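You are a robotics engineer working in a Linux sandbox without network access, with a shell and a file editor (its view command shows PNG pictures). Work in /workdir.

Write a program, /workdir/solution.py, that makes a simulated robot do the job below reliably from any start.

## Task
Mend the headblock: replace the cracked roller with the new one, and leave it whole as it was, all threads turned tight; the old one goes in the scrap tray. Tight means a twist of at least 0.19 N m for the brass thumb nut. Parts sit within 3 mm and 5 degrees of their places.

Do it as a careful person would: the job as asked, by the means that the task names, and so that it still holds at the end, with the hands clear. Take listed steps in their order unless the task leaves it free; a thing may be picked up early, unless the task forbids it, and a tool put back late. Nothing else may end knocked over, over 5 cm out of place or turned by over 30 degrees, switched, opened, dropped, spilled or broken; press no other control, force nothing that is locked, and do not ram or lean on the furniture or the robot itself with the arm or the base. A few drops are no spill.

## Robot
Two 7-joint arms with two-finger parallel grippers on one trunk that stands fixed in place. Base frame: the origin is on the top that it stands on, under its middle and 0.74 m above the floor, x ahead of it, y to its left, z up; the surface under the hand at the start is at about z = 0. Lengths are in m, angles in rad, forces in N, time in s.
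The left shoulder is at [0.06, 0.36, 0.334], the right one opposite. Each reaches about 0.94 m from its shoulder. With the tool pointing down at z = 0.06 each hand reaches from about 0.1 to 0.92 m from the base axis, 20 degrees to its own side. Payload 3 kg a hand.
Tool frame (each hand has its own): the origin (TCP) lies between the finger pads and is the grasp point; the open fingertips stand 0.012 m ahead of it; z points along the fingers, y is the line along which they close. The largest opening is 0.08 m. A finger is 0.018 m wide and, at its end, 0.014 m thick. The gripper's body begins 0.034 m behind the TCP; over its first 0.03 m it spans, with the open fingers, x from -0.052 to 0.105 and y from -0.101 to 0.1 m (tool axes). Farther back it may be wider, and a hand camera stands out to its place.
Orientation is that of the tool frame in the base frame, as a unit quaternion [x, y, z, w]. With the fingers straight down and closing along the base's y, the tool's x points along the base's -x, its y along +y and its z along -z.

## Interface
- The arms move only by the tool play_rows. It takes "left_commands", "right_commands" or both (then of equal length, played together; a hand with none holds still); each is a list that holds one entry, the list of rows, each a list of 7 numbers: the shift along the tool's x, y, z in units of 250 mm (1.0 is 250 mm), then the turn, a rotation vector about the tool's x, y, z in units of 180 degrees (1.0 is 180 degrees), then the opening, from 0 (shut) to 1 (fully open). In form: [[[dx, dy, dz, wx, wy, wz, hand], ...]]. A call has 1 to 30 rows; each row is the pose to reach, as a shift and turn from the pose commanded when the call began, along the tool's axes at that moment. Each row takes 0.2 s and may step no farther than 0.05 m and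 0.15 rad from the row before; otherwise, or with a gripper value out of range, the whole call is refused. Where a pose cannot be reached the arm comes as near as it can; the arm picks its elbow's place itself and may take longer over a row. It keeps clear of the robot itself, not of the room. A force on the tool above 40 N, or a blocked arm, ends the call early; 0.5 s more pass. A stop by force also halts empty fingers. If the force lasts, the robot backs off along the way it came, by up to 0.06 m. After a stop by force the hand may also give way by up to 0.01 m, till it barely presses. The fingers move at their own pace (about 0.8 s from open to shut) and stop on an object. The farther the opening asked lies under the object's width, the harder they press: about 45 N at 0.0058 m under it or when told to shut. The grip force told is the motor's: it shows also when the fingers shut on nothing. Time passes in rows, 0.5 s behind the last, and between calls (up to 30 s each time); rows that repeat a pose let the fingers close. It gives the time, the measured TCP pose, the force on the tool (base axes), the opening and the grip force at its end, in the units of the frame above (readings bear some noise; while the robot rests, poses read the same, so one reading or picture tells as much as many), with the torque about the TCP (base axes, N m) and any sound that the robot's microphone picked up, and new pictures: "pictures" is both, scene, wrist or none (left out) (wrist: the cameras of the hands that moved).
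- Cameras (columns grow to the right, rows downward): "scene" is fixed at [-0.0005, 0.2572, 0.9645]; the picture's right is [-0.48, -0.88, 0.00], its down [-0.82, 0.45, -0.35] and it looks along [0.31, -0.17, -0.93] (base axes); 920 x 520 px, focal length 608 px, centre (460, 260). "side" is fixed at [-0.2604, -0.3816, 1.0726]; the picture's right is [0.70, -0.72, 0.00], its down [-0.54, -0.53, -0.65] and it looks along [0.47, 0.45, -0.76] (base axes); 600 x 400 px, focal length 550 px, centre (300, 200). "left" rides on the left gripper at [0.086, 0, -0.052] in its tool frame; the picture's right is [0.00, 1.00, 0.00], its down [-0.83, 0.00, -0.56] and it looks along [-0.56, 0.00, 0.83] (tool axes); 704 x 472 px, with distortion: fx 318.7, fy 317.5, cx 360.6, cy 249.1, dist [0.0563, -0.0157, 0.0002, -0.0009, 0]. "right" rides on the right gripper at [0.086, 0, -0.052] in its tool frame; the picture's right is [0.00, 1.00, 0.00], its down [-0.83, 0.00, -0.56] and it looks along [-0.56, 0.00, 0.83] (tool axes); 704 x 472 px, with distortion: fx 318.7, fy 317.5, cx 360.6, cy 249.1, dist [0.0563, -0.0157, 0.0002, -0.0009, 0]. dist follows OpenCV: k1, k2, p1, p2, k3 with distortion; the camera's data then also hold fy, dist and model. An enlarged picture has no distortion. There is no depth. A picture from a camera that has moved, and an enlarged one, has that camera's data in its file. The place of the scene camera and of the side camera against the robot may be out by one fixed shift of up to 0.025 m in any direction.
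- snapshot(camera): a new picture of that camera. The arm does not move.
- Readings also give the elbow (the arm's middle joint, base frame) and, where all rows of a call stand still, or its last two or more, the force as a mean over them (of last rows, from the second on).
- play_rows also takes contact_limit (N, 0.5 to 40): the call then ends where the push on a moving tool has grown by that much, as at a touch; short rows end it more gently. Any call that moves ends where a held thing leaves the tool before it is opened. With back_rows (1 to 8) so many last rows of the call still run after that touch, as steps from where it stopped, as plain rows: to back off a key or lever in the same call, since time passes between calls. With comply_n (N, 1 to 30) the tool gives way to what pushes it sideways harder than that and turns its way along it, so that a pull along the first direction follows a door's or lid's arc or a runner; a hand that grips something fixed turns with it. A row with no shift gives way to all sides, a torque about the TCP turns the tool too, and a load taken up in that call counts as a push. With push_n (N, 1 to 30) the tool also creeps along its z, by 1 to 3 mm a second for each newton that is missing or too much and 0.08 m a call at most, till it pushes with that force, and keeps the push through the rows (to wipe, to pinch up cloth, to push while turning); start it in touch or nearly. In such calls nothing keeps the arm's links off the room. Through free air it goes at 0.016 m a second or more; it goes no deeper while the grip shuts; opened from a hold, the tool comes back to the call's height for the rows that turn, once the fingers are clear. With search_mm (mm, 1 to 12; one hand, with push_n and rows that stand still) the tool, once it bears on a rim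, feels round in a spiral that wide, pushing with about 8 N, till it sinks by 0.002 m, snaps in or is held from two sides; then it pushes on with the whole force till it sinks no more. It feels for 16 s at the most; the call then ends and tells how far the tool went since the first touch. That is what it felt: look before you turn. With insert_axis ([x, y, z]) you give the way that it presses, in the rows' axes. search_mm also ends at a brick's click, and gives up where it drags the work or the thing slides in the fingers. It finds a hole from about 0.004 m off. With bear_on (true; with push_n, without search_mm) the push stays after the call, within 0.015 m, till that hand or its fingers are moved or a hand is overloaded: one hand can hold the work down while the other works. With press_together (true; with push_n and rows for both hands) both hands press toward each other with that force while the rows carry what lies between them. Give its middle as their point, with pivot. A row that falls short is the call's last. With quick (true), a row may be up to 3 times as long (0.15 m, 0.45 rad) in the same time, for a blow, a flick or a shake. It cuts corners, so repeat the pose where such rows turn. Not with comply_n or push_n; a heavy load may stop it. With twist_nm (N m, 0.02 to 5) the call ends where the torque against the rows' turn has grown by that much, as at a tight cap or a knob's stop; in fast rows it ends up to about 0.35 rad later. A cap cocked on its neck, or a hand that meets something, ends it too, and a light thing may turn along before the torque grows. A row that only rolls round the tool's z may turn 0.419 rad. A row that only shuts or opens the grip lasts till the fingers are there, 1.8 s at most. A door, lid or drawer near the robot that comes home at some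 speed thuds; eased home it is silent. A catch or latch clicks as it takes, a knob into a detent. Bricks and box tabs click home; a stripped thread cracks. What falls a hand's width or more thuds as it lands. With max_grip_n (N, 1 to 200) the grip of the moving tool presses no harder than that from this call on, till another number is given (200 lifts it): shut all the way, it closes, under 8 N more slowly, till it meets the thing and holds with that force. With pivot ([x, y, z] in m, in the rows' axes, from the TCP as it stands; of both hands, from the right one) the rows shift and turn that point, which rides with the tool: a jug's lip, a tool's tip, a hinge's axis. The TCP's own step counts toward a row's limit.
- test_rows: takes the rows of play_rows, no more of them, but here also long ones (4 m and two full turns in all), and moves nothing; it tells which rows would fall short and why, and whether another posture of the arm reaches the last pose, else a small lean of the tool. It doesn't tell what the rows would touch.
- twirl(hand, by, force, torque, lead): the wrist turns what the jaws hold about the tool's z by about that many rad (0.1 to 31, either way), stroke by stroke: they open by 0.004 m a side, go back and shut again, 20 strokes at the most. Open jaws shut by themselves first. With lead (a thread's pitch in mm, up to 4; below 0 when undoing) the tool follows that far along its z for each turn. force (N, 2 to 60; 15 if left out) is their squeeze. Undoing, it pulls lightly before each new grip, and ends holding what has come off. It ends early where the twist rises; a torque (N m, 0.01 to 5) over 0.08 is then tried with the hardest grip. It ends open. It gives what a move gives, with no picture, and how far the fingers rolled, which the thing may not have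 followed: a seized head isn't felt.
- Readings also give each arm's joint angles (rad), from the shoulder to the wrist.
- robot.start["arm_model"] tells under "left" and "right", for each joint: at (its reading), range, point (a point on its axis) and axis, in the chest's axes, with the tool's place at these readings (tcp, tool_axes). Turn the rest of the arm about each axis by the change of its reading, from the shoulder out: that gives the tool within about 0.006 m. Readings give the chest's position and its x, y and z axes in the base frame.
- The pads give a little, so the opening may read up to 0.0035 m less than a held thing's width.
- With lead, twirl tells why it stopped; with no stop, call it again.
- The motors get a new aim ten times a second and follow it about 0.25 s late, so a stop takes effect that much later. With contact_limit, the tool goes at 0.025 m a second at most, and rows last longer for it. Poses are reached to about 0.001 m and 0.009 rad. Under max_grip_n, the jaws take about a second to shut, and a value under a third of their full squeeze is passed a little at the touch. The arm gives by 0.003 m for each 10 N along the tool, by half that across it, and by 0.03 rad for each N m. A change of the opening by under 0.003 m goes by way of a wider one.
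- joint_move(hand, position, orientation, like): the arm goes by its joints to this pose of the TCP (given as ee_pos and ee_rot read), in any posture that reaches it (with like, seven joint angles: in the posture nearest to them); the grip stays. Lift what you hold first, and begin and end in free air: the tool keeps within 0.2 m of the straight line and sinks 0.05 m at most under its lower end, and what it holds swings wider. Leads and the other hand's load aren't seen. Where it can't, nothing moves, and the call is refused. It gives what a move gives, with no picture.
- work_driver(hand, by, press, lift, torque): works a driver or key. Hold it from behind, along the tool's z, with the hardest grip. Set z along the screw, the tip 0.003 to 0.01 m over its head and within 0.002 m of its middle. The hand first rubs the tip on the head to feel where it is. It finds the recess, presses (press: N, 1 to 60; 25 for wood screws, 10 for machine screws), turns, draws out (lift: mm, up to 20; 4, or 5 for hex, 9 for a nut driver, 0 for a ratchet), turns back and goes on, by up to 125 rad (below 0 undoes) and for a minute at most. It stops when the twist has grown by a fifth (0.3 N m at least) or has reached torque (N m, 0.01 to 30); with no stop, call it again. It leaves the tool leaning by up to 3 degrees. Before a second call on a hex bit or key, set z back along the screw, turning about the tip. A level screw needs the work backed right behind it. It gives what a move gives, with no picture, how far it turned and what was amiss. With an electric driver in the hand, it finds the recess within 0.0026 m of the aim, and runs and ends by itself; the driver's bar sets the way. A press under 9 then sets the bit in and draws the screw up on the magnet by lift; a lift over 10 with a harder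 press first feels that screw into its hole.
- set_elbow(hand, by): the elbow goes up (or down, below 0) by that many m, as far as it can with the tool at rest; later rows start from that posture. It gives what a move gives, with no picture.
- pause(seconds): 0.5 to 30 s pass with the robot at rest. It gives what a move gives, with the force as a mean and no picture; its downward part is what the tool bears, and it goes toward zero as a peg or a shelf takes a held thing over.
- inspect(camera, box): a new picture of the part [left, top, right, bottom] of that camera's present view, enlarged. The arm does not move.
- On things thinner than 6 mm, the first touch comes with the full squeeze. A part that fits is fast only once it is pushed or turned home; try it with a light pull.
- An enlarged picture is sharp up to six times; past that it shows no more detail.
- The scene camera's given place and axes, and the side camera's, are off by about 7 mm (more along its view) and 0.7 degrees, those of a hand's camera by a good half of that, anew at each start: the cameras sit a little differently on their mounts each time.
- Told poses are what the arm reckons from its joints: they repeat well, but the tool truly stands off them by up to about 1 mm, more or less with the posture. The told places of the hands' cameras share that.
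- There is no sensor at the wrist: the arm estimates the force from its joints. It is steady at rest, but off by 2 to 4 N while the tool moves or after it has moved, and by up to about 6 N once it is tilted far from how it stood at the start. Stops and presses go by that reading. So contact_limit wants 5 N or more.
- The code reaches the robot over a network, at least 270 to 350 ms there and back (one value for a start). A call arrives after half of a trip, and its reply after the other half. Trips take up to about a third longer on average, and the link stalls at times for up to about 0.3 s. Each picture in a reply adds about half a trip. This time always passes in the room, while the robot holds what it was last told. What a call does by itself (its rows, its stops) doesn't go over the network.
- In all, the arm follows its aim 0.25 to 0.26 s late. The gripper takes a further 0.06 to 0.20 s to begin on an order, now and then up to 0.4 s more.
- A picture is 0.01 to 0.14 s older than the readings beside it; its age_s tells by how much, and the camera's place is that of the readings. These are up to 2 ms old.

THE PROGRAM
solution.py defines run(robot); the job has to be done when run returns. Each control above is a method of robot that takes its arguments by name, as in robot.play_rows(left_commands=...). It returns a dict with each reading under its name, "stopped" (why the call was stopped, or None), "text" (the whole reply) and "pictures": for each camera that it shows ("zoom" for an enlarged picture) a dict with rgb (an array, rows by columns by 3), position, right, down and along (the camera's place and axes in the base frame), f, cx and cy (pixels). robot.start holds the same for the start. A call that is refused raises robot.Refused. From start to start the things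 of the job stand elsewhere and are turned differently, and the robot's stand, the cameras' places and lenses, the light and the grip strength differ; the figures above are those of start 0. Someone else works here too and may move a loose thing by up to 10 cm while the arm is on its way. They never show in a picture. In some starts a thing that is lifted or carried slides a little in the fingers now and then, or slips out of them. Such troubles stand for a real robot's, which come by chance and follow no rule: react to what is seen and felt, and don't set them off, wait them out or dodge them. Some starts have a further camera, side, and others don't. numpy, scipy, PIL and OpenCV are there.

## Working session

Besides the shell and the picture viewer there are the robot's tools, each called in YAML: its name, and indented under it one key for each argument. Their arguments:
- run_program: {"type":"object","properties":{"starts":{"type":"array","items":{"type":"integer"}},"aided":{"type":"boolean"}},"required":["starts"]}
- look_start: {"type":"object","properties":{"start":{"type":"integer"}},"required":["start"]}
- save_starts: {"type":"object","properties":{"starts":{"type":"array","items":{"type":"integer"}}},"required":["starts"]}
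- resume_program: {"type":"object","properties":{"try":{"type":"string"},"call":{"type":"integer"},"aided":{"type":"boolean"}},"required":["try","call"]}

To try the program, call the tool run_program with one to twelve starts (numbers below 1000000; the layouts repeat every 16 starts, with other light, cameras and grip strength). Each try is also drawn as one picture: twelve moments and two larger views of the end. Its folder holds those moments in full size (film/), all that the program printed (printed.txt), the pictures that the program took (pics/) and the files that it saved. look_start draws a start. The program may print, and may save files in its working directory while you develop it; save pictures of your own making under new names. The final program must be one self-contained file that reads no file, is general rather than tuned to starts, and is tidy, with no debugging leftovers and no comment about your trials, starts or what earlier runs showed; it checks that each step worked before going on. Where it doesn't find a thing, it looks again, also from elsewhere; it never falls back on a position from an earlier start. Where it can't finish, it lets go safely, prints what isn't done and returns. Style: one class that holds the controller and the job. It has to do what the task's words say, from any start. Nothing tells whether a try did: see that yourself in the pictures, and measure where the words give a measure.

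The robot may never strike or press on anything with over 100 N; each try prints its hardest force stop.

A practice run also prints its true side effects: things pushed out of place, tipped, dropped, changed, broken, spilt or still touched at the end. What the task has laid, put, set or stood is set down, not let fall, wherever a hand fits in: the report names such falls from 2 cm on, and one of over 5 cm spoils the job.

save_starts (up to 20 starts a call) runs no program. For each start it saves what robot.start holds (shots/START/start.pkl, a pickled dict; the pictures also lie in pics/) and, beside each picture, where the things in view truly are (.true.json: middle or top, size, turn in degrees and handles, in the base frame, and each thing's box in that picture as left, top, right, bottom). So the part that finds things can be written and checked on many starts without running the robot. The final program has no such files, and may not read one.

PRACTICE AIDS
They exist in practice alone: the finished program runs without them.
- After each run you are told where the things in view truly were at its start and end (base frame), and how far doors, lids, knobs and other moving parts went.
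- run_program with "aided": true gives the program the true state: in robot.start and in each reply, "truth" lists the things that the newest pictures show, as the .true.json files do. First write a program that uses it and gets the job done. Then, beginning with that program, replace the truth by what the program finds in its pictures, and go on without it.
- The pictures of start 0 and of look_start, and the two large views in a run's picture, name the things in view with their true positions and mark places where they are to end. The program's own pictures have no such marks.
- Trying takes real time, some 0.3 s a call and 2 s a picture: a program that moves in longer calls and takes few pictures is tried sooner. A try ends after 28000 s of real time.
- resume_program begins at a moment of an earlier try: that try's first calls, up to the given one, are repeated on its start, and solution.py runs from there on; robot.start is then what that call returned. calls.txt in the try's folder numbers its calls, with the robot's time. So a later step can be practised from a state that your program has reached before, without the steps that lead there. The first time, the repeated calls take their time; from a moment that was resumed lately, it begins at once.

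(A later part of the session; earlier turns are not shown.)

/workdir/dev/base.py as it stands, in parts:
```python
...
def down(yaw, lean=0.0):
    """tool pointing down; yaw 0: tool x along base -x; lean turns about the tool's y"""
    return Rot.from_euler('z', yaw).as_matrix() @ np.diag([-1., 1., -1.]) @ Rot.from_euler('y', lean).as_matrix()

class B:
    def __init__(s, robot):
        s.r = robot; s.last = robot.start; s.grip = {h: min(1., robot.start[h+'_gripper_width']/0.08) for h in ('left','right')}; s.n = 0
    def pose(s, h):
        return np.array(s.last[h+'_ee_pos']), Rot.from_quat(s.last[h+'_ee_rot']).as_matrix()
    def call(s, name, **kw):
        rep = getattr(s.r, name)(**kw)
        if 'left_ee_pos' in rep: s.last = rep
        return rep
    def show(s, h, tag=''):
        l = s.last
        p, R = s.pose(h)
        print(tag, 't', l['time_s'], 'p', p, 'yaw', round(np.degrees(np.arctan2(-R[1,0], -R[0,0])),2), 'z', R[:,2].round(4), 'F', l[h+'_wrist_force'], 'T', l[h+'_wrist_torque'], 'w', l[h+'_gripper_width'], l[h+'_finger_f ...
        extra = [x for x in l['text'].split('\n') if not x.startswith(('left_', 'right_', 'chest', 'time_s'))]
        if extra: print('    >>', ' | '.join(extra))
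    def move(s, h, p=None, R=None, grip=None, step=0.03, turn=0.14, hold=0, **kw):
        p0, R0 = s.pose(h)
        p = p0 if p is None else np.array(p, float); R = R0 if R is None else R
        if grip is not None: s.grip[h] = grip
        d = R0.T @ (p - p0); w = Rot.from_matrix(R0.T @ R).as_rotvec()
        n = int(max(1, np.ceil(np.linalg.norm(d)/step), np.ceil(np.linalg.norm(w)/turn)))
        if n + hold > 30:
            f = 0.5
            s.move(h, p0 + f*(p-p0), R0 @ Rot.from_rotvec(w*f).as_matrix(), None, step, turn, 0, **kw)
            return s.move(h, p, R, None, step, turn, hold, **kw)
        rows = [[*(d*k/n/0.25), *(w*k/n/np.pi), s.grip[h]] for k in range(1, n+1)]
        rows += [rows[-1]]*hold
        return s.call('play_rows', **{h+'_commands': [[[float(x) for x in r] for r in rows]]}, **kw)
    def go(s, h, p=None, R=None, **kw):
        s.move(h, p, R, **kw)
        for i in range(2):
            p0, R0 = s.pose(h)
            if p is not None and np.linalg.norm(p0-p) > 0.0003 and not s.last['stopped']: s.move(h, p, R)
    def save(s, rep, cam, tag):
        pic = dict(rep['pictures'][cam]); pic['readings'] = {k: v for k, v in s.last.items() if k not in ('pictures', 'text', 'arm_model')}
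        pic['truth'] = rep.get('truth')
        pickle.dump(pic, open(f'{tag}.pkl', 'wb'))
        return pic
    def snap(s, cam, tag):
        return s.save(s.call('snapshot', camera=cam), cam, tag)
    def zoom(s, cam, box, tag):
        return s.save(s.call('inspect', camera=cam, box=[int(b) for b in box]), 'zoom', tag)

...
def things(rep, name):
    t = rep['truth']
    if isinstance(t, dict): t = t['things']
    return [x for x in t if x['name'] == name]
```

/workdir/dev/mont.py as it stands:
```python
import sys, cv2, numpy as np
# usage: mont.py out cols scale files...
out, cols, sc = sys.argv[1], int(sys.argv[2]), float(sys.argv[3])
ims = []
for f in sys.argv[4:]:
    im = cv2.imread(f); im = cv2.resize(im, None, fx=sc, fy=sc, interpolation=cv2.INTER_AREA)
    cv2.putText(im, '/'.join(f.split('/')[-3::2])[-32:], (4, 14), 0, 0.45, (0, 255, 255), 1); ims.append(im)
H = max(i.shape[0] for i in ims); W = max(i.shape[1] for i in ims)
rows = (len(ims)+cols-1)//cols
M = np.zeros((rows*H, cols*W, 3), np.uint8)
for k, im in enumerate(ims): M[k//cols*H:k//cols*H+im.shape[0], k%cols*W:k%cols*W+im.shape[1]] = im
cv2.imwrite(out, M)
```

run_program:
  starts: [0]
  aided: true

```text
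start 0: the program ran to its end; ended at 328 s after 38 calls; force stops 0; side effects: head nut1 is still touched; picture: runs/003_start0/film.png
truly, at the start (base frame, m): headblock middle [0.311, 0.155, 0.035], turned -96.0 degrees; new roller middle [0.209, 0.159, 0.01], turned -91.0 degrees; head cover middle [0.311, 0.155, 0.053], turned -96.0 degrees; brass thumb nut middle [0.319, 0.233, 0.065], turned -96.0 degrees; brass thumb nut middle [0.303, 0.078, 0.065], turned -96.0 degrees; cracked roller middle [0.296, 0.121, 0.034], turned -96.0 degrees; scrap tray top [0.183, -0.045, 0.004], turned -176.0 degrees; headblock leaflet middle [0.501, 0.133, 0.133], turned -88.0 degrees; green tile block middle [0.51, 0.46, 0.048], turned 89.0 degrees; green tour shirt middle [0.293, 0.591, 0.032], its own corners (two of the hem, then the upper outer ends) [[0.214, 0.587, 0.001], [0.286, 0.595, 0.001], [0.342, 0.493, 0.001], [0.238, 0.668, 0.001]], the middle of its top edge [0.377, 0.569, 0.005], 20% lying open; step three key middle [0.477, 0.789, 0.123], slid to -0.0 (shut 0.0, open 0.003); step two key middle [0.435, 0.789, 0.123], slid to -0.0 (shut 0.0, open 0.003); step four key middle [0.519, 0.789, 0.123], slid to -0.0 (shut 0.0, open 0.003); step one key middle [0.393, 0.789, 0.123], slid to -0.0 (shut 0.0, open 0.003); step five key middle [0.561, 0.789, 0.123], slid to -0.0 (shut 0.0, open 0.003); step six key middle [0.603, 0.789, 0.123], slid to -0.0 (shut 0.0, open 0.003)
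truly, at the end (base frame, m): headblock middle [0.309, 0.151, 0.035], turned -96.0 degrees; new roller middle [0.209, 0.159, 0.01], turned -91.0 degrees; head cover middle [0.309, 0.151, 0.053], turned -96.0 degrees; brass thumb nut middle [0.317, 0.229, 0.065], turned -96.0 degrees; brass thumb nut middle [0.3, 0.073, 0.076], turned 162.0 degrees; cracked roller middle [0.293, 0.117, 0.034], turned -96.0 degrees; scrap tray top [0.183, -0.045, 0.004], turned -176.0 degrees; scrap tray middle [0.183, -0.045, 0.014], turned -176.0 degrees; headblock leaflet middle [0.501, 0.133, 0.133], turned -88.0 degrees; green tile block middle [0.51, 0.46, 0.048], turned 89.0 degrees; green spares tray middle [0.22, 0.361, 0.006], turned -78.0 degrees; green tour shirt middle [0.293, 0.591, 0.032], its own corners (two of the hem, then the upper outer ends) [[0.214, 0.587, 0.001], [0.286, 0.595, 0.001], [0.342, 0.493, 0.001], [0.238, 0.668, 0.001]], the middle of its top edge [0.377, 0.569, 0.005], 20% lying open; step three key middle [0.477, 0.789, 0.123], slid to -0.0 (shut 0.0, open 0.003); step two key middle [0.435, 0.789, 0.123], slid to -0.0 (shut 0.0, open 0.003); step four key middle [0.519, 0.789, 0.123], slid to -0.0 (shut 0.0, open 0.003); step one key middle [0.393, 0.789, 0.123], slid to -0.0 (shut 0.0, open 0.003)
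truly, parts that move: step three key slides from 0 (shut) to 3 (open) mm: -0 at the start, -0 to -0 on the way, -0 at the end; step two key slides from 0 (shut) to 3 (open) mm: -0 at the start, -0 to -0 on the way, -0 at the end; step four key slides from 0 (shut) to 3 (open) mm: -0 at the start, -0 to -0 on the way, -0 at the end; step one key slides from 0 (shut) to 3 (open) mm: -0 at the start, -0 to -0 on the way, -0 at the end; step five key slides from 0 (shut) to 3 (open) mm: -0 at the start, -0 to -0 on the way, -0 at the end; step six key slides from 0 (shut) to 3 (open) mm: -0 at the start, -0 to -0 on the way, -0 at the end
7.0, 0), (' cover', [0.31, 0.153, 0.053], -97.0, 0), ('mb nut', [0.319, 0.23, 0.065], -97.0, 0), ('mb nut', [0.301, 0.075, 0.068], -98.0, 0)]
twirl t 155.8 p [0.3003 0.0755 0.0757] yaw 173.57 z [ 0.0163  0.0051 -0.9999] F [-1.8, 0.1, -1.7] T [0.15, -0.1, 0.13] w 0.0413 0.0 q [0.257, 0.48, 0.731, 2.363, -0.717, 0.504, -1.452] stop None
    >> fingers rolled: -6.283 | strokes: 4
   truth [('dblock', [0.309, 0.153, 0.035], -97.0, 0), (' cover', [0.309, 0.153, 0.053], -97.0, 0), ('mb nut', [0.319, 0.23, 0.065], -97.0, 0), ('mb nut', [0.3, 0.075, 0.069], -98.0, 0)]
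twirl t 194.5 p [0.2995 0.0753 0.0762] yaw 173.8 z [ 0.0205  0.0089 -0.9997] F [-0.6, -0.1, -0.8] T [0.06, -0.1, -0.02] w 0.0413 0.2 q [0.262, 0.475, 0.728, 2.368, -0.719, 0.497, -1.452] stop None
    >> fingers rolled: -6.283 | strokes: 4
   truth [('dblock', [0.309, 0.153, 0.035], -97.0, 0), (' cover', [0.309, 0.153, 0.053], -97.0, 0), ('mb nut', [0.318, 0.23, 0.065], -97.0, 0), ('mb nut', [0.3, 0.075, 0.07], -99.0, 0)]
twirl t 232.5 p [0.2984 0.0746 0.0771] yaw 174.26 z [ 0.0229  0.0169 -0.9996] F [-1.0, 0.6, 0.1] T [0.11, 0.0, -0.06] w 0.0413 0.2 q [0.262, 0.466, 0.726, 2.377, -0.721, 0.482, -1.456] stop None
    >> fingers rolled: -6.283 | strokes: 4
   truth [('dblock', [0.309, 0.152, 0.035], -97.0, 0), (' cover', [0.309, 0.152, 0.053], -97.0, 0), ('mb nut', [0.318, 0.229, 0.065], -97.0, 0), ('mb nut', [0.299, 0.075, 0.071], -102.0, 0)]
twirl t 273.1 p [0.2983 0.0743 0.0777] yaw 117.23 z [ 0.0018  0.0106 -0.9999] F [-0.9, 1.0, -1.1] T [-0.04, -0.01, -0.04] w 0.0406 0.0 q [0.431, 0.407, 0.572, 2.389, -0.511, 0.445, -0.614] stop it turns too hard, or the strokes slip, at about 0.75 N m
    >> fingers rolled: -2.583 | strokes: 5 | stopped: it turns too hard, or the strokes slip, at about 0.75 N m
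   truth [('dblock', [0.309, 0.152, 0.035], -97.0, 0), (' cover', [0.309, 0.152, 0.053], -97.0, 0), ('mb nut', [0.318, 0.229, 0.065], -97.0, 0), ('mb nut', [0.299, 0.074, 0.071], 16.0, 0)]
twirl t 326.4 p [0.3002 0.0733 0.0845] yaw 124.21 z [ 0.0029  0.0098 -0.9999] F [-0.5, 1.0, -3.1] T [-0.06, 0.04, 0.01] w 0.0261 26.4 q [0.394, 0.394, 0.607, 2.393, -0.504, 0.463, -0.745] stop it has come off its thread and is still held
    >> fingers rolled: -6.283 | strokes: 6 | stopped: it has come off its thread and is still held
   truth [('dblock', [0.309, 0.151, 0.035], -96.0, 0), (' cover', [0.309, 0.151, 0.053], -96.0, 0), ('mb nut', [0.317, 0.229, 0.065], -96.0, 0), ('mb nut', [0.3, 0.073, 0.076], 162.0, 1)]
```

```bash
cd /workdir/runs/003_start0; cut -c1-260 printed.txt | grep -v 'joints allow' | head -18;  python3 /workdir/dev/mont.py /workdir/tmp/a.png 3 0.7 $(ls pics/*zoom.png | sed -n '1p;2p;3p;4p;9p;11p')
```

```text
 t 4.0 p [0.3793 0.0777 0.2999] yaw -6.19 z [ 0.0041  0.0018 -1.    ] F [-0.6, -0.3, -0.5] T [0.24, 0.13, 0.05] w 0.08 0.1 q [0.728, 0.014, 0.215, 2.138, -0.007, 0.984, 1.052] stop None
 t 8.6 p [0.3036 0.0783 0.1008] yaw -5.96 z [ 0.  0. -1.] F [-0.9, -0.2, -0.5] T [0.12, 0.0, 0.16] w 0.08 0.0 q [0.812, 0.293, 0.236, 2.391, -0.148, 0.468, 1.276] stop None
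 t 12.2 p [0.303  0.0779 0.0727] yaw -5.96 z [ 0.  0. -1.] F [-1.3, 0.7, -1.4] T [0.06, -0.23, 0.13] w 0.08 0.0 q [0.831, 0.365, 0.209, 2.382, -0.187, 0.407, 1.304] stop None
 t 16.5 p [0.3031 0.078  0.0725] yaw -5.96 z [ 0.  0. -1.] F [-0.9, 0.8, -1.6] T [0.14, -0.19, 0.19] w 0.0265 17.1 q [0.831, 0.365, 0.209, 2.382, -0.187, 0.407, 1.304] stop None
   truth [('dblock', [0.311, 0.155, 0.035], -96.0, 0), (' cover', [0.311, 0.155, 0.053], -96.0, 0), ('mb nut', [0.319, 0.233, 0.065], -96.0, 0), ('mb nut', [0.303, 0.078, 0.065], -96.0, 0)]
twirl t 42.0 p [0.3014 0.0774 0.073 ] yaw 173.81 z [ 4.e-03 -2.e-04 -1.e+00] F [-1.7, 0.0, -1.2] T [0.03, 0.1, 0.21] w 0.0413 0.1 q [0.23, 0.508, 0.757, 2.346, -0.731, 0.527, -1.452] stop None
    >> fingers rolled: -6.283 | strokes: 3
   truth [('dblock', [0.31, 0.155, 0.035], -96.0, 0), (' cover', [0.31, 0.155, 0.053], -96.0, 0), ('mb nut', [0.319, 0.232, 0.065], -96.0, 0), ('mb nut', [0.302, 0.077, 0.066], -96.0, 0)]
twirl t 79.7 p [0.3004 0.0758 0.0732] yaw 173.35 z [ 0.0081  0.0015 -1.    ] F [-0.7, 1.4, -1.2] T [-0.02, 0.11, 0.05] w 0.0413 0.1 q [0.25, 0.494, 0.74, 2.354, -0.721, 0.517, -1.449] stop None
    >> fingers rolled: -6.283 | strokes: 4
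   truth [('dblock', [0.31, 0.153, 0.035], -96.0, 0), (' cover', [0.31, 0.153, 0.053], -96.0, 0), ('mb nut', [0.319, 0.231, 0.065], -96.0, 0), ('mb nut', [0.301, 0.076, 0.067], -97.0, 0)]
twirl t 117.8 p [0.3005 0.0757 0.0747] yaw 173.46 z [ 0.0081  0.0015 -1.    ] F [-1.2, 0.0, -1.0] T [0.12, 0.04, -0.01] w 0.0413 0.0 q [0.25, 0.489, 0.738, 2.356, -0.714, 0.515, -1.457] stop None
    >> fingers rolled: -6.283 | strokes: 4
   truth [('dblock', [0.31, 0.153, 0.035], -97.0, 0), (' cover', [0.31, 0.153, 0.053], -97.0, 0), ('mb nut', [0.319, 0.23, 0.065], -97.0, 0), ('mb nut', [0.301, 0.075, 0.068], -98.0, 0)]
twirl t 155.8 p [0.3003 0.0755 0.0757] yaw 173.57 z [ 0.0163  0.0051 -0.9999] F [-1.8, 0.1, -1.7] T [0.15, -0.1, 0.13] w 0.0413 0.0 q [0.257, 0.48, 0.731, 2.363, -0.717, 0.504, -1.452] stop None
    >> fingers rolled: -6.283 | strokes: 4
   truth [('dblock', [0.309, 0.153, 0.035], -97.0, 0), (' cover', [0.309, 0.153, 0.053], -97.0, 0), ('mb nut', [0.319, 0.23, 0.065], -97.0, 0), ('mb nut', [0.3, 0.075, 0.069], -98.0, 0)]
twirl t 194.5 p [0.2995 0.0753 0.0762] yaw 173.8 z [ 0.0205  0.0089 -0.9997] F [-0.6, -0.1, -0.8] T [0.06, -0.1, -0.02] w 0.0413 0.2 q [0.262, 0.475, 0.728, 2.368, -0.719, 0.497, -1.452] stop None
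```

View /workdir/tmp/a.png

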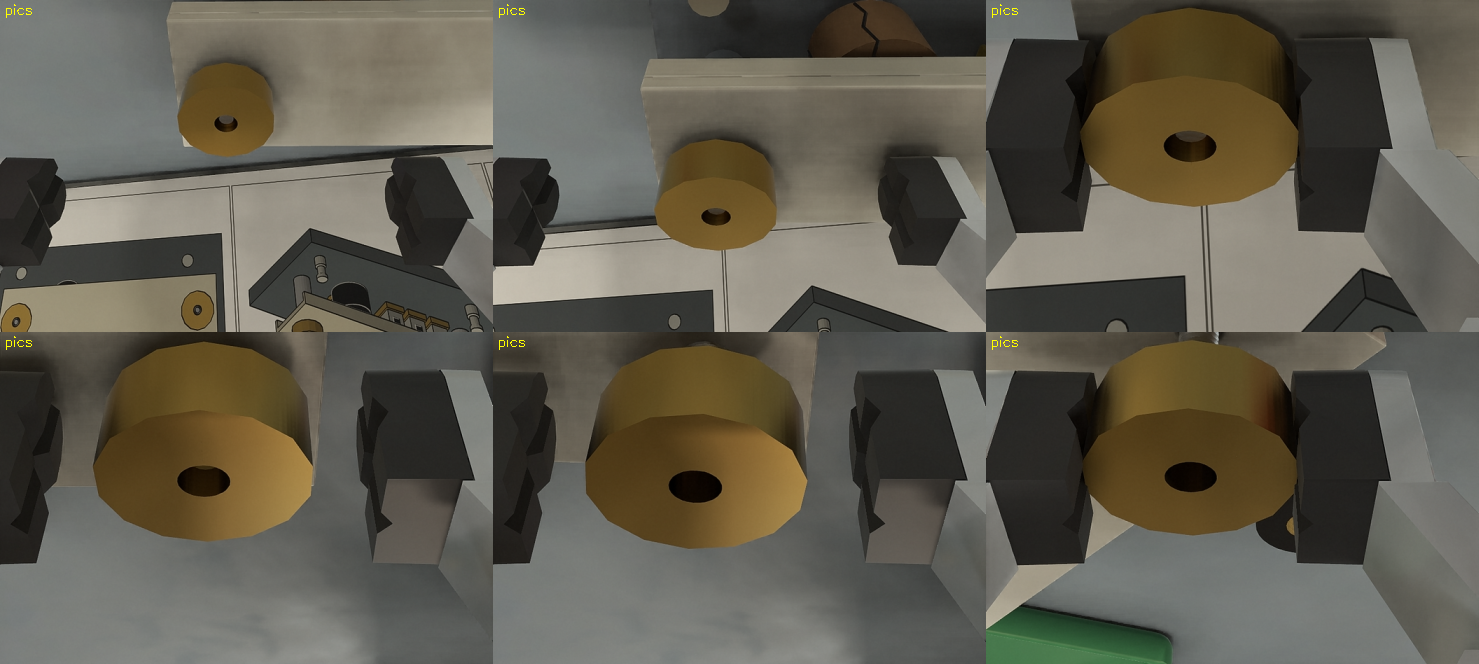

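View /workdir/runs/003_start0/film.png

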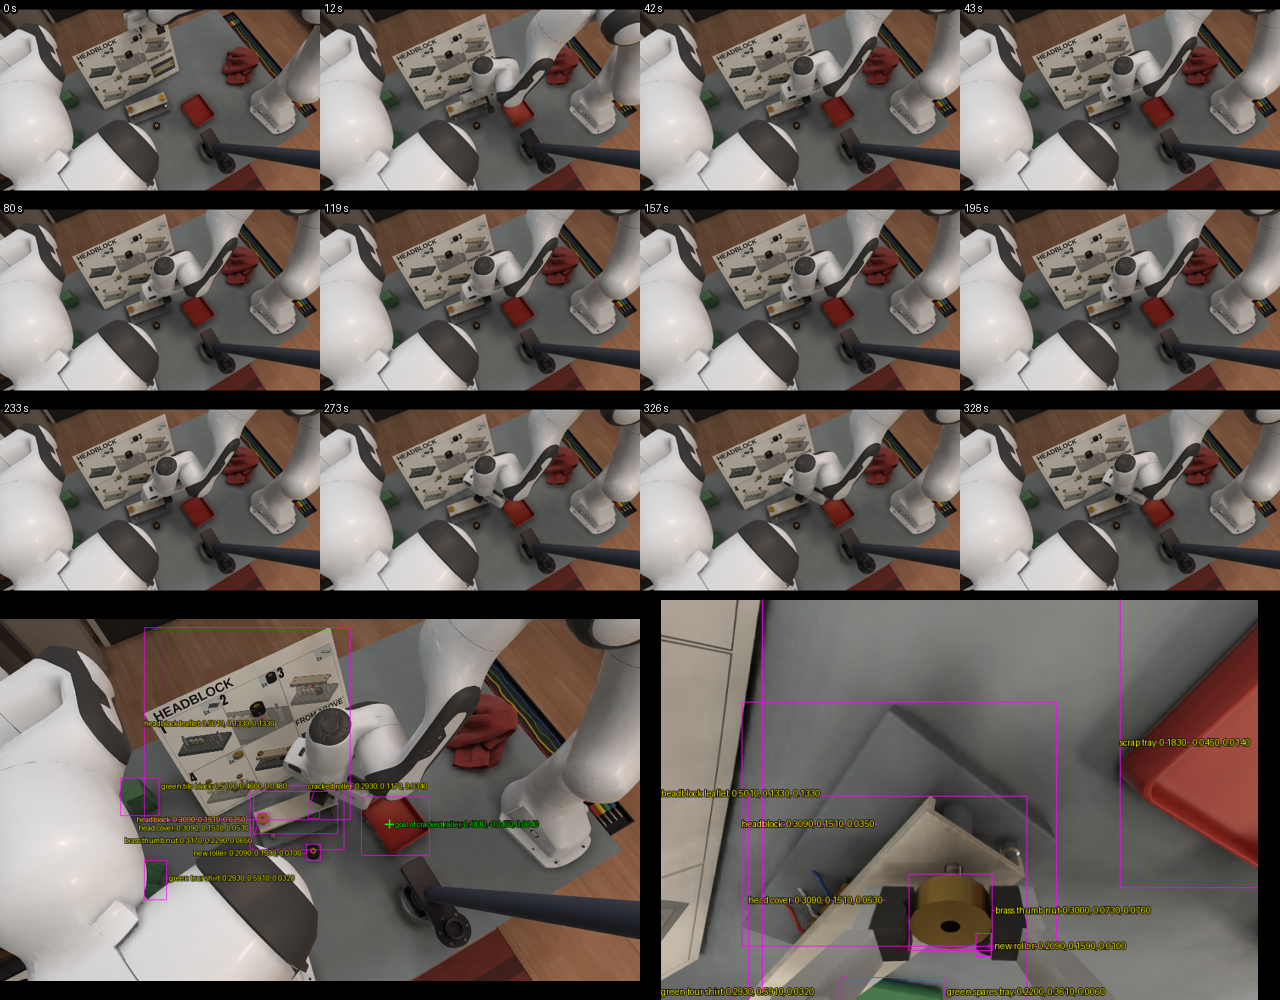

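```bash
cd /workdir; ls -la --time-style=full-iso runs/003_start0 | head -8
cat > dev/e3.py <<'EOF'
def run(robot):
    b = B(robot)
    hb = things(robot.start, 'headblock')[0]; c = np.array(hb['centre']); yaw = np.radians(hb['yaw']+90)
    nuts = sorted([np.array(n['centre']) for n in things(robot.start, 'brass thumb nut')], key=lambda p: p[1])
    h = 'right'
    def tr():
        print('   truth', [(t['name'][-6:], t['centre'], t['yaw'], t['tilt']) for t in b.last['truth'] if t['name'] in ('brass thumb nut','headblock','cracked roller')])
    def roll(a, **kw):
        n = int(np.ceil(abs(a)/0.41))
        return b.call('play_rows', right_commands=[[[0,0,0,0,0,float(a*k/n/np.pi), b.grip[h]] for k in range(1,n+1)]], **kw)
    b.go(h, [0.38, 0.08, 0.30], down(0))
    for j, n in enumerate(nuts):
        b.go(h, [n[0], n[1], 0.11], down(0))
        z = 0.0725
        for i in range(20):
            b.go(h, [n[0], n[1], z], down(0)); b.show(h, f'at {i}')
            b.move(h, grip=0.0, max_grip_n=25); b.show(h, 'shut')
            roll(-2.4); b.show(h, 'rolled'); z += 0.00038
            p, R = b.pose(h)
            if i >= 12:
                b.move(h, p+[0,0,0.002], hold=2); b.show(h, 'pulled'); tr()
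                if b.pose(h)[0][2] - p[2] > 0.0016: break
                b.move(h, p)
            b.move(h, grip=0.5); roll(2.4)
        p, R = b.pose(h)
        b.move(h, p+[0,0,0.015], step=0.002); b.show(h, 'lifted'); b.snap('scene', 'x'); tr()
        b.go(h, [n[0], n[1], 0.11], down(0)); b.zoom(h, [210, 220, 510, 472], f'held{j}')
        spot = [0.14, 0.10+0.1*j] if j else [0.31, -0.04]
        b.go(h, [*spot, 0.11]); b.go(h, [*spot, 0.025]); b.show(h, 'over')
        b.move(h, [*spot, 0.008], step=0.002, contact_limit=6); b.show(h, 'down')
        b.move(h, grip=0.7); b.go(h, [*spot, 0.11])
    b.go(h, [c[0]+0.02, c[1], 0.12], down(yaw)); b.snap(h, 'nonuts')
EOF
cat dev/base.py dev/e3.py > solution.py
```

```text
total 12288
drwxr-xr-x 4 agent agent    4096 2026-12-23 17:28:44.844612505 +0000 .
drwxr-xr-x 4 agent agent    4096 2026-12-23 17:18:50.172584076 +0000 ..
-rw-r--r-- 1 agent agent     699 1970-01-01 00:00:00.000000000 +0000 calls.txt
drwxr-xr-x 2 agent agent    4096 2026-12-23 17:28:44.836612505 +0000 film
-rw-r--r-- 1 agent agent 1414257 1970-01-01 00:00:00.000000000 +0000 film.png
drwxr-xr-x 2 agent agent    4096 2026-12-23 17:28:15.072607000 +0000 pics
-rw-r--r-- 1 agent agent    4823 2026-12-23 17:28:15.088611083 +0000 printed.txt
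```

run_program:
  starts: [0]
  aided: true

```text
start 0: the program crashed; ended at 1674 s after 1279 calls; force stops 0; side effects: head nut0 is still touched; picture: runs/004_start0/film.png
truly, at the start (base frame, m): headblock middle [0.311, 0.155, 0.035], turned -96.0 degrees; new roller middle [0.209, 0.159, 0.01], turned -91.0 degrees; head cover middle [0.311, 0.155, 0.053], turned -96.0 degrees; brass thumb nut middle [0.319, 0.233, 0.065], turned -96.0 degrees; brass thumb nut middle [0.303, 0.078, 0.065], turned -96.0 degrees; cracked roller middle [0.296, 0.121, 0.034], turned -96.0 degrees; scrap tray top [0.183, -0.045, 0.004], turned -176.0 degrees; headblock leaflet middle [0.501, 0.133, 0.133], turned -88.0 degrees; green tile block middle [0.51, 0.46, 0.048], turned 89.0 degrees; green tour shirt middle [0.293, 0.591, 0.032], its own corners (two of the hem, then the upper outer ends) [[0.214, 0.587, 0.001], [0.286, 0.595, 0.001], [0.342, 0.493, 0.001], [0.238, 0.668, 0.001]], the middle of its top edge [0.377, 0.569, 0.005], 20% lying open; step three key middle [0.477, 0.789, 0.123], slid to -0.0 (shut 0.0, open 0.003); step two key middle [0.435, 0.789, 0.123], slid to -0.0 (shut 0.0, open 0.003); step four key middle [0.519, 0.789, 0.123], slid to -0.0 (shut 0.0, open 0.003); step one key middle [0.393, 0.789, 0.123], slid to -0.0 (shut 0.0, open 0.003); step five key middle [0.561, 0.789, 0.123], slid to -0.0 (shut 0.0, open 0.003); step six key middle [0.603, 0.789, 0.123], slid to -0.0 (shut 0.0, open 0.003)
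truly, at the end (base frame, m): headblock middle [0.311, 0.155, 0.035], turned -96.0 degrees; new roller middle [0.209, 0.159, 0.01], turned -91.0 degrees; head cover middle [0.311, 0.155, 0.053], turned -96.0 degrees; brass thumb nut middle [0.162, 0.205, 0.1], turned -112.0 degrees; brass thumb nut middle [0.311, -0.041, 0.007], turned 23.0 degrees; cracked roller middle [0.296, 0.121, 0.034], turned -96.0 degrees; scrap tray top [0.183, -0.045, 0.004], turned -176.0 degrees; green spares tray middle [0.22, 0.361, 0.006], turned -78.0 degrees; scrap tray middle [0.183, -0.045, 0.014], turned -176.0 degrees; green tile block middle [0.51, 0.46, 0.048], turned 89.0 degrees; headblock leaflet middle [0.501, 0.133, 0.133], turned -88.0 degrees; green tour shirt middle [0.293, 0.591, 0.032], its own corners (two of the hem, then the upper outer ends) [[0.214, 0.587, 0.001], [0.286, 0.595, 0.001], [0.342, 0.493, 0.001], [0.238, 0.668, 0.001]], the middle of its top edge [0.377, 0.569, 0.005], 20% lying open; step three key middle [0.477, 0.789, 0.123], slid to -0.0 (shut 0.0, open 0.003); step two key middle [0.435, 0.789, 0.123], slid to -0.0 (shut 0.0, open 0.003); step four key middle [0.519, 0.789, 0.123], slid to -0.0 (shut 0.0, open 0.003); step one key middle [0.393, 0.789, 0.123], slid to -0.0 (shut 0.0, open 0.003)
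truly, parts that move: step three key slides from 0 (shut) to 3 (open) mm: -0 at the start, -0 to -0 on the way, -0 at the end; step two key slides from 0 (shut) to 3 (open) mm: -0 at the start, -0 to -0 on the way, -0 at the end; step four key slides from 0 (shut) to 3 (open) mm: -0 at the start, -0 to -0 on the way, -0 at the end; step one key slides from 0 (shut) to 3 (open) mm: -0 at the start, -0 to -0 on the way, -0 at the end; step five key slides from 0 (shut) to 3 (open) mm: -0 at the start, -0 to -0 on the way, -0 at the end; step six key slides from 0 (shut) to 3 (open) mm: -0 at the start, -0 to -0 on the way, -0 at the end
  File "solution.py", line 32, in move
    return s.move(h, p, R, None, step, turn, hold, **kw)
           ~~~~~~^^^^^^^^^^^^^^^^^^^^^^^^^^^^^^^^^^^^^^^
  File "solution.py", line 32, in move
    return s.move(h, p, R, None, step, turn, hold, **kw)
           ~~~~~~^^^^^^^^^^^^^^^^^^^^^^^^^^^^^^^^^^^^^^^
  File "solution.py", line 32, in move
    return s.move(h, p, R, None, step, turn, hold, **kw)
           ~~~~~~^^^^^^^^^^^^^^^^^^^^^^^^^^^^^^^^^^^^^^^
  [Previous line repeated 982 more times]
  File "solution.py", line 31, in move
    s.move(h, p0 + f*(p-p0), R0 @ Rot.from_rotvec(w*f).as_matrix(), None, step, turn, 0, **kw)
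    ~~~~~~^^^^^^^^^^^^^^^^^^^^^^^^^^^^^^^^^^^^^^^^^^^^^^^^^^^^^^^^^^^^^^^^^^^^^^^^^^^^^^^^^^^^
  File "solution.py", line 35, in move
    return s.call('play_rows', **{h+'_commands': [[[float(x) for x in r] for r in rows]]}, **kw)
           ~~~~~~^^^^^^^^^^^^^^^^^^^^^^^^^^^^^^^^^^^^^^^^^^^^^^^^^^^^^^^^^^^^^^^^^^^^^^^^^^^^^^^
  File "solution.py", line 14, in call
    rep = getattr(s.r, name)(**kw)
    ~~~~~~~~~^^^^^^^^^^^^^^^^^^^^^^^^^^^^^^^^^^^^^^^^^^^^^^^^^^^^^^^^^^^^^^^^^^^^^^^^^^^^^^^^^^^^
    for chunk in iterable:
                 ^^^^^^^^
    yield from _iterencode_dict(o, _current_indent_level)
    yield from chunks
    yield from chunks
    yield from chunks
    yield from chunks
    yield buf + _floatstr(value)
                ~~~~~~~~~^^^^^^^
RecursionError: maximum recursion depth exceeded
```

```bash
cd /workdir/runs/004_start0; grep -v 'joints allow' printed.txt | sed 's/ q \[.*\] stop/ stop/' | cut -c1-200 | awk 'NR<=9 || (NR>=37 && NR<=64)' ; echo ...; grep -v 'joints allow' printed.txt | grep -B9 -A3 lifted | tail -14| cut -c1-260; sed -n '130,150p' calls.txt | tr '\n' ';'
```

```text
at 0 t 11.7 p [0.303  0.0774 0.0719] yaw -0.0 z [ 0.    -0.002 -1.   ] F [-0.8, 0.8, 0.1] T [0.12, 0.09, 0.1] w 0.08 0.1 stop None
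shut t 15.1 p [0.3034 0.0776 0.072 ] yaw 0.12 z [-0.008  0.004 -1.   ] F [0.1, 3.9, -0.5] T [0.1, -0.04, 0.07] w 0.0261 26.2 stop None
rolled t 17.4 p [0.303  0.0769 0.0724] yaw 137.8 z [-0.0033 -0.003  -1.    ] F [-1.1, 1.6, -1.0] T [-0.02, -0.16, 0.15] w 0.0246 26.9 stop None
at 1 t 24.0 p [0.3027 0.078  0.0722] yaw -0.0 z [-0.004 -0.004 -1.   ] F [-0.8, 0.4, -1.9] T [0.15, 0.02, 0.13] w 0.0398 0.0 stop None
shut t 25.9 p [0.3028 0.0776 0.0721] yaw -0.0 z [-0.004 -0.004 -1.   ] F [-1.0, -0.1, -1.9] T [0.07, -0.16, 0.14] w 0.0246 22.2 stop None
rolled t 27.9 p [0.3018 0.0774 0.0726] yaw 137.8 z [ 0.0016 -0.007  -1.    ] F [-4.3, -0.5, -0.1] T [-0.09, -0.05, 0.04] w 0.0246 23.2 stop None
at 2 t 34.8 p [0.3024 0.0784 0.0739] yaw -0.0 z [ 0.008  0.004 -1.   ] F [-0.3, 0.4, -0.2] T [-0.01, 0.0, 0.1] w 0.0398 0.0 stop None
shut t 36.6 p [0.3025 0.0772 0.0737] yaw -0.0 z [ 0.008  0.    -1.   ] F [-1.3, -2.1, 0.2] T [0.1, 0.13, -0.05] w 0.0246 21.8 stop None
rolled t 38.7 p [0.3013 0.0777 0.0738] yaw 137.55 z [ 0.0026  0.0011 -1.    ] F [-5.7, -2.7, 3.9] T [0.06, 0.17, 0.16] w 0.0246 22.8 stop None
at 12 t 141.4 p [0.3025 0.0776 0.0768] yaw -0.23 z [ 0.002  0.002 -1.   ] F [-1.0, 0.8, -1.7] T [-0.05, 0.01, 0.15] w 0.0398 0.0 stop None
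shut t 143.3 p [0.3026 0.077  0.0764] yaw -0.11 z [-0.002 -0.006 -1.   ] F [-3.0, -2.6, -0.4] T [0.08, -0.01, 0.17] w 0.0246 22.6 stop None
rolled t 145.4 p [0.3018 0.0775 0.0768] yaw 137.91 z [ 4.0e-04 -4.5e-03 -1.0e+00] F [-4.6, -1.6, 0.5] T [0.06, 0.24, 0.17] w 0.0246 23.3 stop None
pulled t 146.9 p [0.3027 0.0772 0.0769] yaw 137.69 z [-0.0014 -0.0037 -1.    ] F [-1.8, -0.5, -5.6] T [0.11, 0.25, 0.15] w 0.0246 22.5 stop None
   truth [('dblock', [0.311, 0.154, 0.035], -95.0, 0), ('mb nut', [0.319, 0.231, 0.065], -95.0, 0), ('mb nut', [0.304, 0.076, 0.07], -155.0, 0), ('roller', [0.296, 0.119, 0.034], -96.0, 0)]
at 13 t 153.7 p [0.3031 0.0778 0.0774] yaw -0.34 z [ 0.004  0.006 -1.   ] F [-1.1, 0.4, -0.9] T [0.08, 0.09, 0.07] w 0.0398 0.0 stop None
shut t 155.5 p [0.3029 0.0766 0.0767] yaw -0.34 z [ 0.002  0.002 -1.   ] F [0.0, -2.4, -0.7] T [0.19, 0.01, 0.27] w 0.0246 22.9 stop None
rolled t 157.8 p [0.3028 0.0762 0.0771] yaw 137.18 z [ 0. -0. -1.] F [-0.7, -3.5, -1.6] T [-0.03, 0.05, 0.21] w 0.0246 22.9 stop None
pulled t 159.2 p [0.3023 0.0766 0.0773] yaw 137.18 z [-0.0015 -0.0037 -1.    ] F [-0.5, -3.5, -6.1] T [0.04, 0.05, 0.16] w 0.0246 22.4 stop None
   truth [('dblock', [0.31, 0.154, 0.035], -96.0, 0), ('mb nut', [0.319, 0.232, 0.065], -96.0, 0), ('mb nut', [0.302, 0.077, 0.071], -20.0, 0), ('roller', [0.295, 0.12, 0.034], -96.0, 0)]
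at 14 t 167.1 p [0.3035 0.0782 0.078 ] yaw -0.0 z [-0.002 -0.002 -1.   ] F [-2.2, -0.2, -0.8] T [-0.07, -0.17, 0.07] w 0.0398 0.0 stop None
shut t 169.3 p [0.3033 0.077  0.0765] yaw -0.11 z [ 0.  0. -1.] F [-0.7, -3.7, -0.5] T [0.14, 0.06, 0.2] w 0.0246 22.4 stop None
rolled t 171.4 p [0.3019 0.0777 0.0766] yaw 137.91 z [ 0.003  -0.0033 -1.    ] F [-3.5, -1.3, -1.0] T [-0.06, 0.17, -0.08] w 0.0246 22.5 stop None
pulled t 172.8 p [0.3032 0.0777 0.0772] yaw 137.55 z [ 0.0023 -0.0052 -1.    ] F [-2.5, -0.3, -6.7] T [-0.15, -0.06, 0.08] w 0.0246 22.2 stop None
   truth [('dblock', [0.312, 0.154, 0.035], -95.0, 0), ('mb nut', [0.319, 0.232, 0.065], -95.0, 0), ('mb nut', [0.305, 0.076, 0.071], 115.0, 0), ('roller', [0.297, 0.119, 0.035], -95.0, 0)]
at 15 t 181.4 p [0.3035 0.0778 0.0776] yaw -0.0 z [ 0.002  0.    -1.   ] F [-1.3, 1.3, -0.5] T [-0.08, -0.05, 0.24] w 0.0398 0.1 stop None
shut t 183.2 p [0.3033 0.0769 0.0774] yaw -0.23 z [-0.002 -0.002 -1.   ] F [-1.6, -2.2, 1.0] T [-0.25, 0.03, 0.15] w 0.0246 22.4 stop None
rolled t 185.4 p [0.3025 0.0767 0.0775] yaw 137.44 z [-0.0026 -0.0011 -1.    ] F [-2.5, -1.8, 0.4] T [0.04, 0.21, 0.05] w 0.0246 22.8 stop None
pulled t 186.8 p [0.3025 0.0767 0.0775] yaw 137.29 z [-0.0026 -0.0011 -1.    ] F [-1.7, -1.7, -4.8] T [0.11, 0.11, -0.02] w 0.0246 22.4 stop None
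   truth [('dblock', [0.311, 0.154, 0.035], -96.0, 0), ('mb nut', [0.319, 0.232, 0.065], -96.0, 0), ('mb nut', [0.303, 0.076, 0.071], -110.0, 0), ('roller', [0.296, 0.12, 0.034], -96.0, 0)]
at 16 t 194.7 p [0.3034 0.0778 0.0784] yaw -0.23 z [-0.    -0.006 -1.   ] F [-2.1, 0.1, -0.3] T [0.07, -0.17, 0.12] w 0.0398 0.1 stop None
shut t 196.5 p [0.3031 0.0768 0.0789] yaw -0.23 z [-0.    -0.004 -1.   ] F [-3.2, -2.7, 1.0] T [0.08, -0.07, 0.0] w 0.0246 21.3 stop None
rolled t 198.6 p [0.3028 0.0773 0.079 ] yaw 137.69 z [-0.0037  0.0014 -1.    ] F [-1.4, -3.4, 0.3] T [0.05, 0.12, 0.1] w 0.0246 21.8 stop None
pulled t 200.0 p [0.3029 0.0772 0.0804] yaw 137.69 z [-0.0037  0.0014 -1.    ] F [-1.2, -2.5, -2.9] T [-0.04, 0.05, 0.07] w 0.0246 21.6 stop None
   truth [('dblock', [0.311, 0.154, 0.035], -96.0, 0), ('mb nut', [0.319, 0.232, 0.065], -96.0, 0), ('mb nut', [0.304, 0.077, 0.073], 25.0, 1), ('roller', [0.296, 0.12, 0.034], -96.0, 0)]
at 17 t 207.5 p [0.3027 0.0787 0.0789] yaw -0.0 z [ 0.004  0.002 -1.   ] F [-1.2, -0.1, -1.3] T [0.15, -0.11, 0.04] w 0.0398 0.0 stop None
shut t 209.3 p [0.3027 0.0774 0.0788] yaw -0.12 z [-0.002 -0.008 -1.   ] F [-1.2, -1.9, -1.4] T [-0.08, 0.13, 0.09] w 0.0246 22.1 stop None
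rolled t 211.4 p [0.3033 0.0771 0.0786] yaw 137.55 z [-0.0022 -0.0056 -1.    ] F [-0.4, -4.3, -0.3] T [0.01, -0.03, 0.15] w 0.0246 21.9 stop None
...
--
shut t 415.2 p [0.3186 0.2328 0.0777] yaw -0.34 z [ 0.004 -0.    -1.   ] F [-2.4, 1.0, -2.4] T [-0.03, -0.15, 0.28] w 0.0246 22.9 q [0.962, 0.661, 0.209, 1.824, -0.211, 0.675, 1.3] stop None
rolled t 417.2 p [0.3182 0.2329 0.078 ] yaw 137.18 z [-0.0011  0.0026 -1.    ] F [-0.8, 0.8, -1.9] T [-0.15, 0.12, 0.05] w 0.0246 22.1 q [0.567, 0.789, 0.651, 1.794, -0.653, 0.785, -0.84] stop None
pulled t 418.7 p [0.3182 0.2329 0.078 ] yaw 137.04 z [ 7.0e-04  1.9e-03 -1.0e+00] F [-0.3, 2.6, -7.6] T [-0.16, 0.18, 0.12] w 0.0246 22.6 q [0.567, 0.789, 0.649, 1.794, -0.651, 0.784, -0.838] stop None
   truth [('dblock', [0.311, 0.155, 0.035], -96.0, 0), ('mb nut', [0.319, 0.232, 0.071], -110.0, 0), ('mb nut', [0.311, -0.041, 0.007], 23.0, 0), ('roller', [0.296, 0.12, 0.034], -96.0, 0)]
at 16 t 426.6 p [0.3189 0.2332 0.0786] yaw 0.11 z [-0.002  0.006 -1.   ] F [-0.2, -0.9, -1.9] T [0.12, 0.08, 0.22] w 0.0398 0.1 q [0.956, 0.661, 0.215, 1.826, -0.204, 0.674, 1.285] stop None
shut t 428.4 p [0.3189 0.2328 0.0784] yaw 0.11 z [-0.004  0.002 -1.   ] F [-2.0, -4.1, -0.8] T [-0.05, 0.06, 0.15] w 0.0246 21.9 q [0.956, 0.661, 0.215, 1.824, -0.204, 0.677, 1.285] stop None
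rolled t 430.4 p [0.3186 0.2332 0.0788] yaw 137.55 z [-0.003   0.0033 -1.    ] F [-3.2, 0.0, -1.9] T [0.1, -0.09, 0.18] w 0.0246 21.9 q [0.564, 0.791, 0.654, 1.792, -0.651, 0.787, -0.848] stop None
pulled t 431.9 p [0.3186 0.2332 0.081 ] yaw 137.55 z [-0.0011  0.0026 -1.    ] F [-1.2, 0.4, -2.7] T [0.08, 0.08, 0.04] w 0.0246 22.2 q [0.562, 0.785, 0.654, 1.796, -0.649, 0.785, -0.848] stop None
   truth [('dblock', [0.311, 0.155, 0.035], -96.0, 0), ('mb nut', [0.32, 0.232, 0.073], 25.0, 0), ('mb nut', [0.311, -0.041, 0.007], 23.0, 0), ('roller', [0.296, 0.121, 0.034], -96.0, 0)]
lifted t 434.3 p [0.3193 0.2332 0.0954] yaw 137.55 z [-0.0011  0.0026 -1.    ] F [-0.7, 1.0, -1.8] T [-0.11, 0.17, 0.05] w 0.0246 22.0 q [0.55, 0.759, 0.672, 1.801, -0.632, 0.806, -0.86] stop None
   truth [('dblock', [0.311, 0.155, 0.035], -96.0, 0), ('mb nut', [0.32, 0.232, 0.088], 25.0, 0), ('mb nut', [0.311, -0.041, 0.007], 23.0, 0), ('roller', [0.296, 0.121, 0.034], -96.0, 0)]
over t 449.4 p [0.1622 0.205  0.1073] yaw 0.23 z [-0.     0.004 -1.   ] F [-0.5, -1.1, -2.5] T [0.14, 0.14, 0.25] w 0.0246 22.3 q [1.096, 0.442, 0.29, 2.131, -0.22, 0.595, 1.539] stop None
Traceback (most recent call last):
130 200.0 s play_rows;131 201.0 s play_rows;132 202.3 s play_rows;133 204.3 s play_rows;134 205.4 s play_rows;135 206.4 s play_rows;136 207.5 s play_rows;137 209.3 s play_rows;138 211.4 s play_rows;139 212.8 s play_rows;140 215.2 s play_rows;141 215.6 s snapshot;142 220.3 s play_rows;143 221.3 s play_rows;144 222.4 s play_rows;145 222.7 s inspect;146 224.5 s play_rows;147 225.6 s play_rows;148 226.6 s play_rows;149 228.1 s play_rows;150 229.1 s play_rows;
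```

```bash
cd /workdir
python3 - <<'EOF'
s=open('/workdir/dev/base.py').read()
a=s.index('    def move(s'); e=s.index('    def save(')
s=s[:a]+'''    def sync(s, h, g=1.0):
        p, R = s.pose(h); cp, cR = s.cmd[h]
        s.cmd[h] = (cp + g*(p-cp), cR @ Rot.from_rotvec(g*Rot.from_matrix(cR.T @ R).as_rotvec()).as_matrix())
    def rows(s, h, poses):
        p0, R0 = s.cmd[h]
        return [[[float(x) for x in (*(R0.T @ (p-p0)/0.25), *(Rot.from_matrix(R0.T @ R).as_rotvec()/np.pi), g)] for p, R, g in poses]]
    def play(s, h, poses, **kw):
        for i in range(0, len(poses), 30):
            part = poses[i:i+30]
            rep = s.call('play_rows', **{h+'_commands': s.rows(h, part)}, **kw)
            s.cmd[h] = part[-1][:2]; s.grip[h] = part[-1][2]
            if rep['stopped'] or 'push_n' in kw or np.linalg.norm(s.pose(h)[0]-s.cmd[h][0]) > 0.004: s.sync(h); break
        return rep
    def move(s, h, p=None, R=None, grip=None, step=0.04, turn=0.14, hold=0, **kw):
        p0, R0 = s.cmd[h]
        p = p0 if p is None else np.array(p, float); R = R0 if R is None else R
        g = s.grip[h] if grip is None else grip
        w = Rot.from_matrix(R0.T @ R).as_rotvec()
        n = int(max(1, np.ceil(np.linalg.norm(p-p0)/step), np.ceil(np.linalg.norm(w)/turn)))
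        poses = [(p0+(p-p0)*k/n, R0 @ Rot.from_rotvec(w*k/n).as_matrix(), g) for k in range(1, n+1)]
        return s.play(h, poses + [poses[-1]]*hold, **kw)
    go = move
    def test(s, h, poses):
        return s.call('test_rows', **{h+'_commands': s.rows(h, [(np.array(p), R, 1.0) for p, R in poses])})['text']
'''+s[e:]
s=s.replace("; s.n = 0","; s.n = 0\n        s.cmd = {h: s.pose(h) for h in ('left','right')}")
s=s.replace("if not x.startswith(('left_', 'right_', 'chest', 'time_s'))","if not x.startswith(('left_', 'right_', 'chest', 'time_s', 'left joints', 'right joints'))")
open('/workdir/dev/base.py','w').write(s)
EOF
cat > dev/e4.py <<'EOF'
import time
def run(robot):
    b = B(robot); t0 = time.time()
    print('wall', time.time())
    b.go('left', [0.40, 0.50, 0.42], down(-0.6)); b.show('left')
    h = 'right'
    b.go(h, [0.32, -0.05, 0.33], down(1.0)); b.show(h)
    b.go(h, [0.27, 0.0, 0.16], down(1.0)); b.show(h)
    pts = [(0.138,0.18,.0725),(0.157,0.23,.0725),(0.141,0.085,.0725),(0.186,-0.064,.0725),(0.172,0.074,.0725),(0.194,0.192,.0725),(0.363,0.246,.0725),(0.066,0.143,.016),(0.124,0.157,.016),(0.145,0.182,.016),(0.228,0.34,.02),(0.332,0.354,.016),(0.296,-0.313,.02),(0.147,-0.086,.02),(0.236,-0.183,.02)]
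    def survey(h, pts, y0, yaws):
        for p in pts:
            for yw in yaws:
                t = b.test(h, [((p[0],p[1],0.14), down(np.radians(yw))), (p, down(np.radians(yw)))])
                print(h, p, yw, t.replace(h+' hand would fall short: ','').replace('(1 is at the shoulder)','')[:230])
    survey(h, pts, 0, (0, 60, 130, 190))
    rng = np.random.default_rng(0)
    for i in range(8):
        p = np.array([0.27,0.0,0.16]) + rng.uniform(-.03,.03,3); R = down(1.0+rng.uniform(-.5,.5))
        b.move(h, p, R, hold=(0,3)[i%2]); e = [b.pose(h)[0]-p]
        b.move(h, hold=1); e.append(b.pose(h)[0]-p)
        b.move(h, p-e[-1]); e.append(b.pose(h)[0]-p)
        print((np.array(e)*1000).round(1).tolist(), Rot.from_matrix(b.pose(h)[1]@R.T).as_rotvec().round(4))
    b.go(h, [0.30, -0.15, 0.40], down(1.0)); b.go(h, [0.40, -0.50, 0.42], down(0.6)); b.show(h)
    h = 'left'
    b.go(h, [0.30, 0.1, 0.40], down(-1.0)); b.show(h)
    b.go(h, [0.27, 0.05, 0.16], down(-1.0)); b.show(h)
    survey(h, pts[:3]+pts[4:12], 0, (0, -60, -130, 100))
    print('wall', time.time())
EOF
cat dev/base.py dev/e4.py > solution.py
```

```text
(no output)
```

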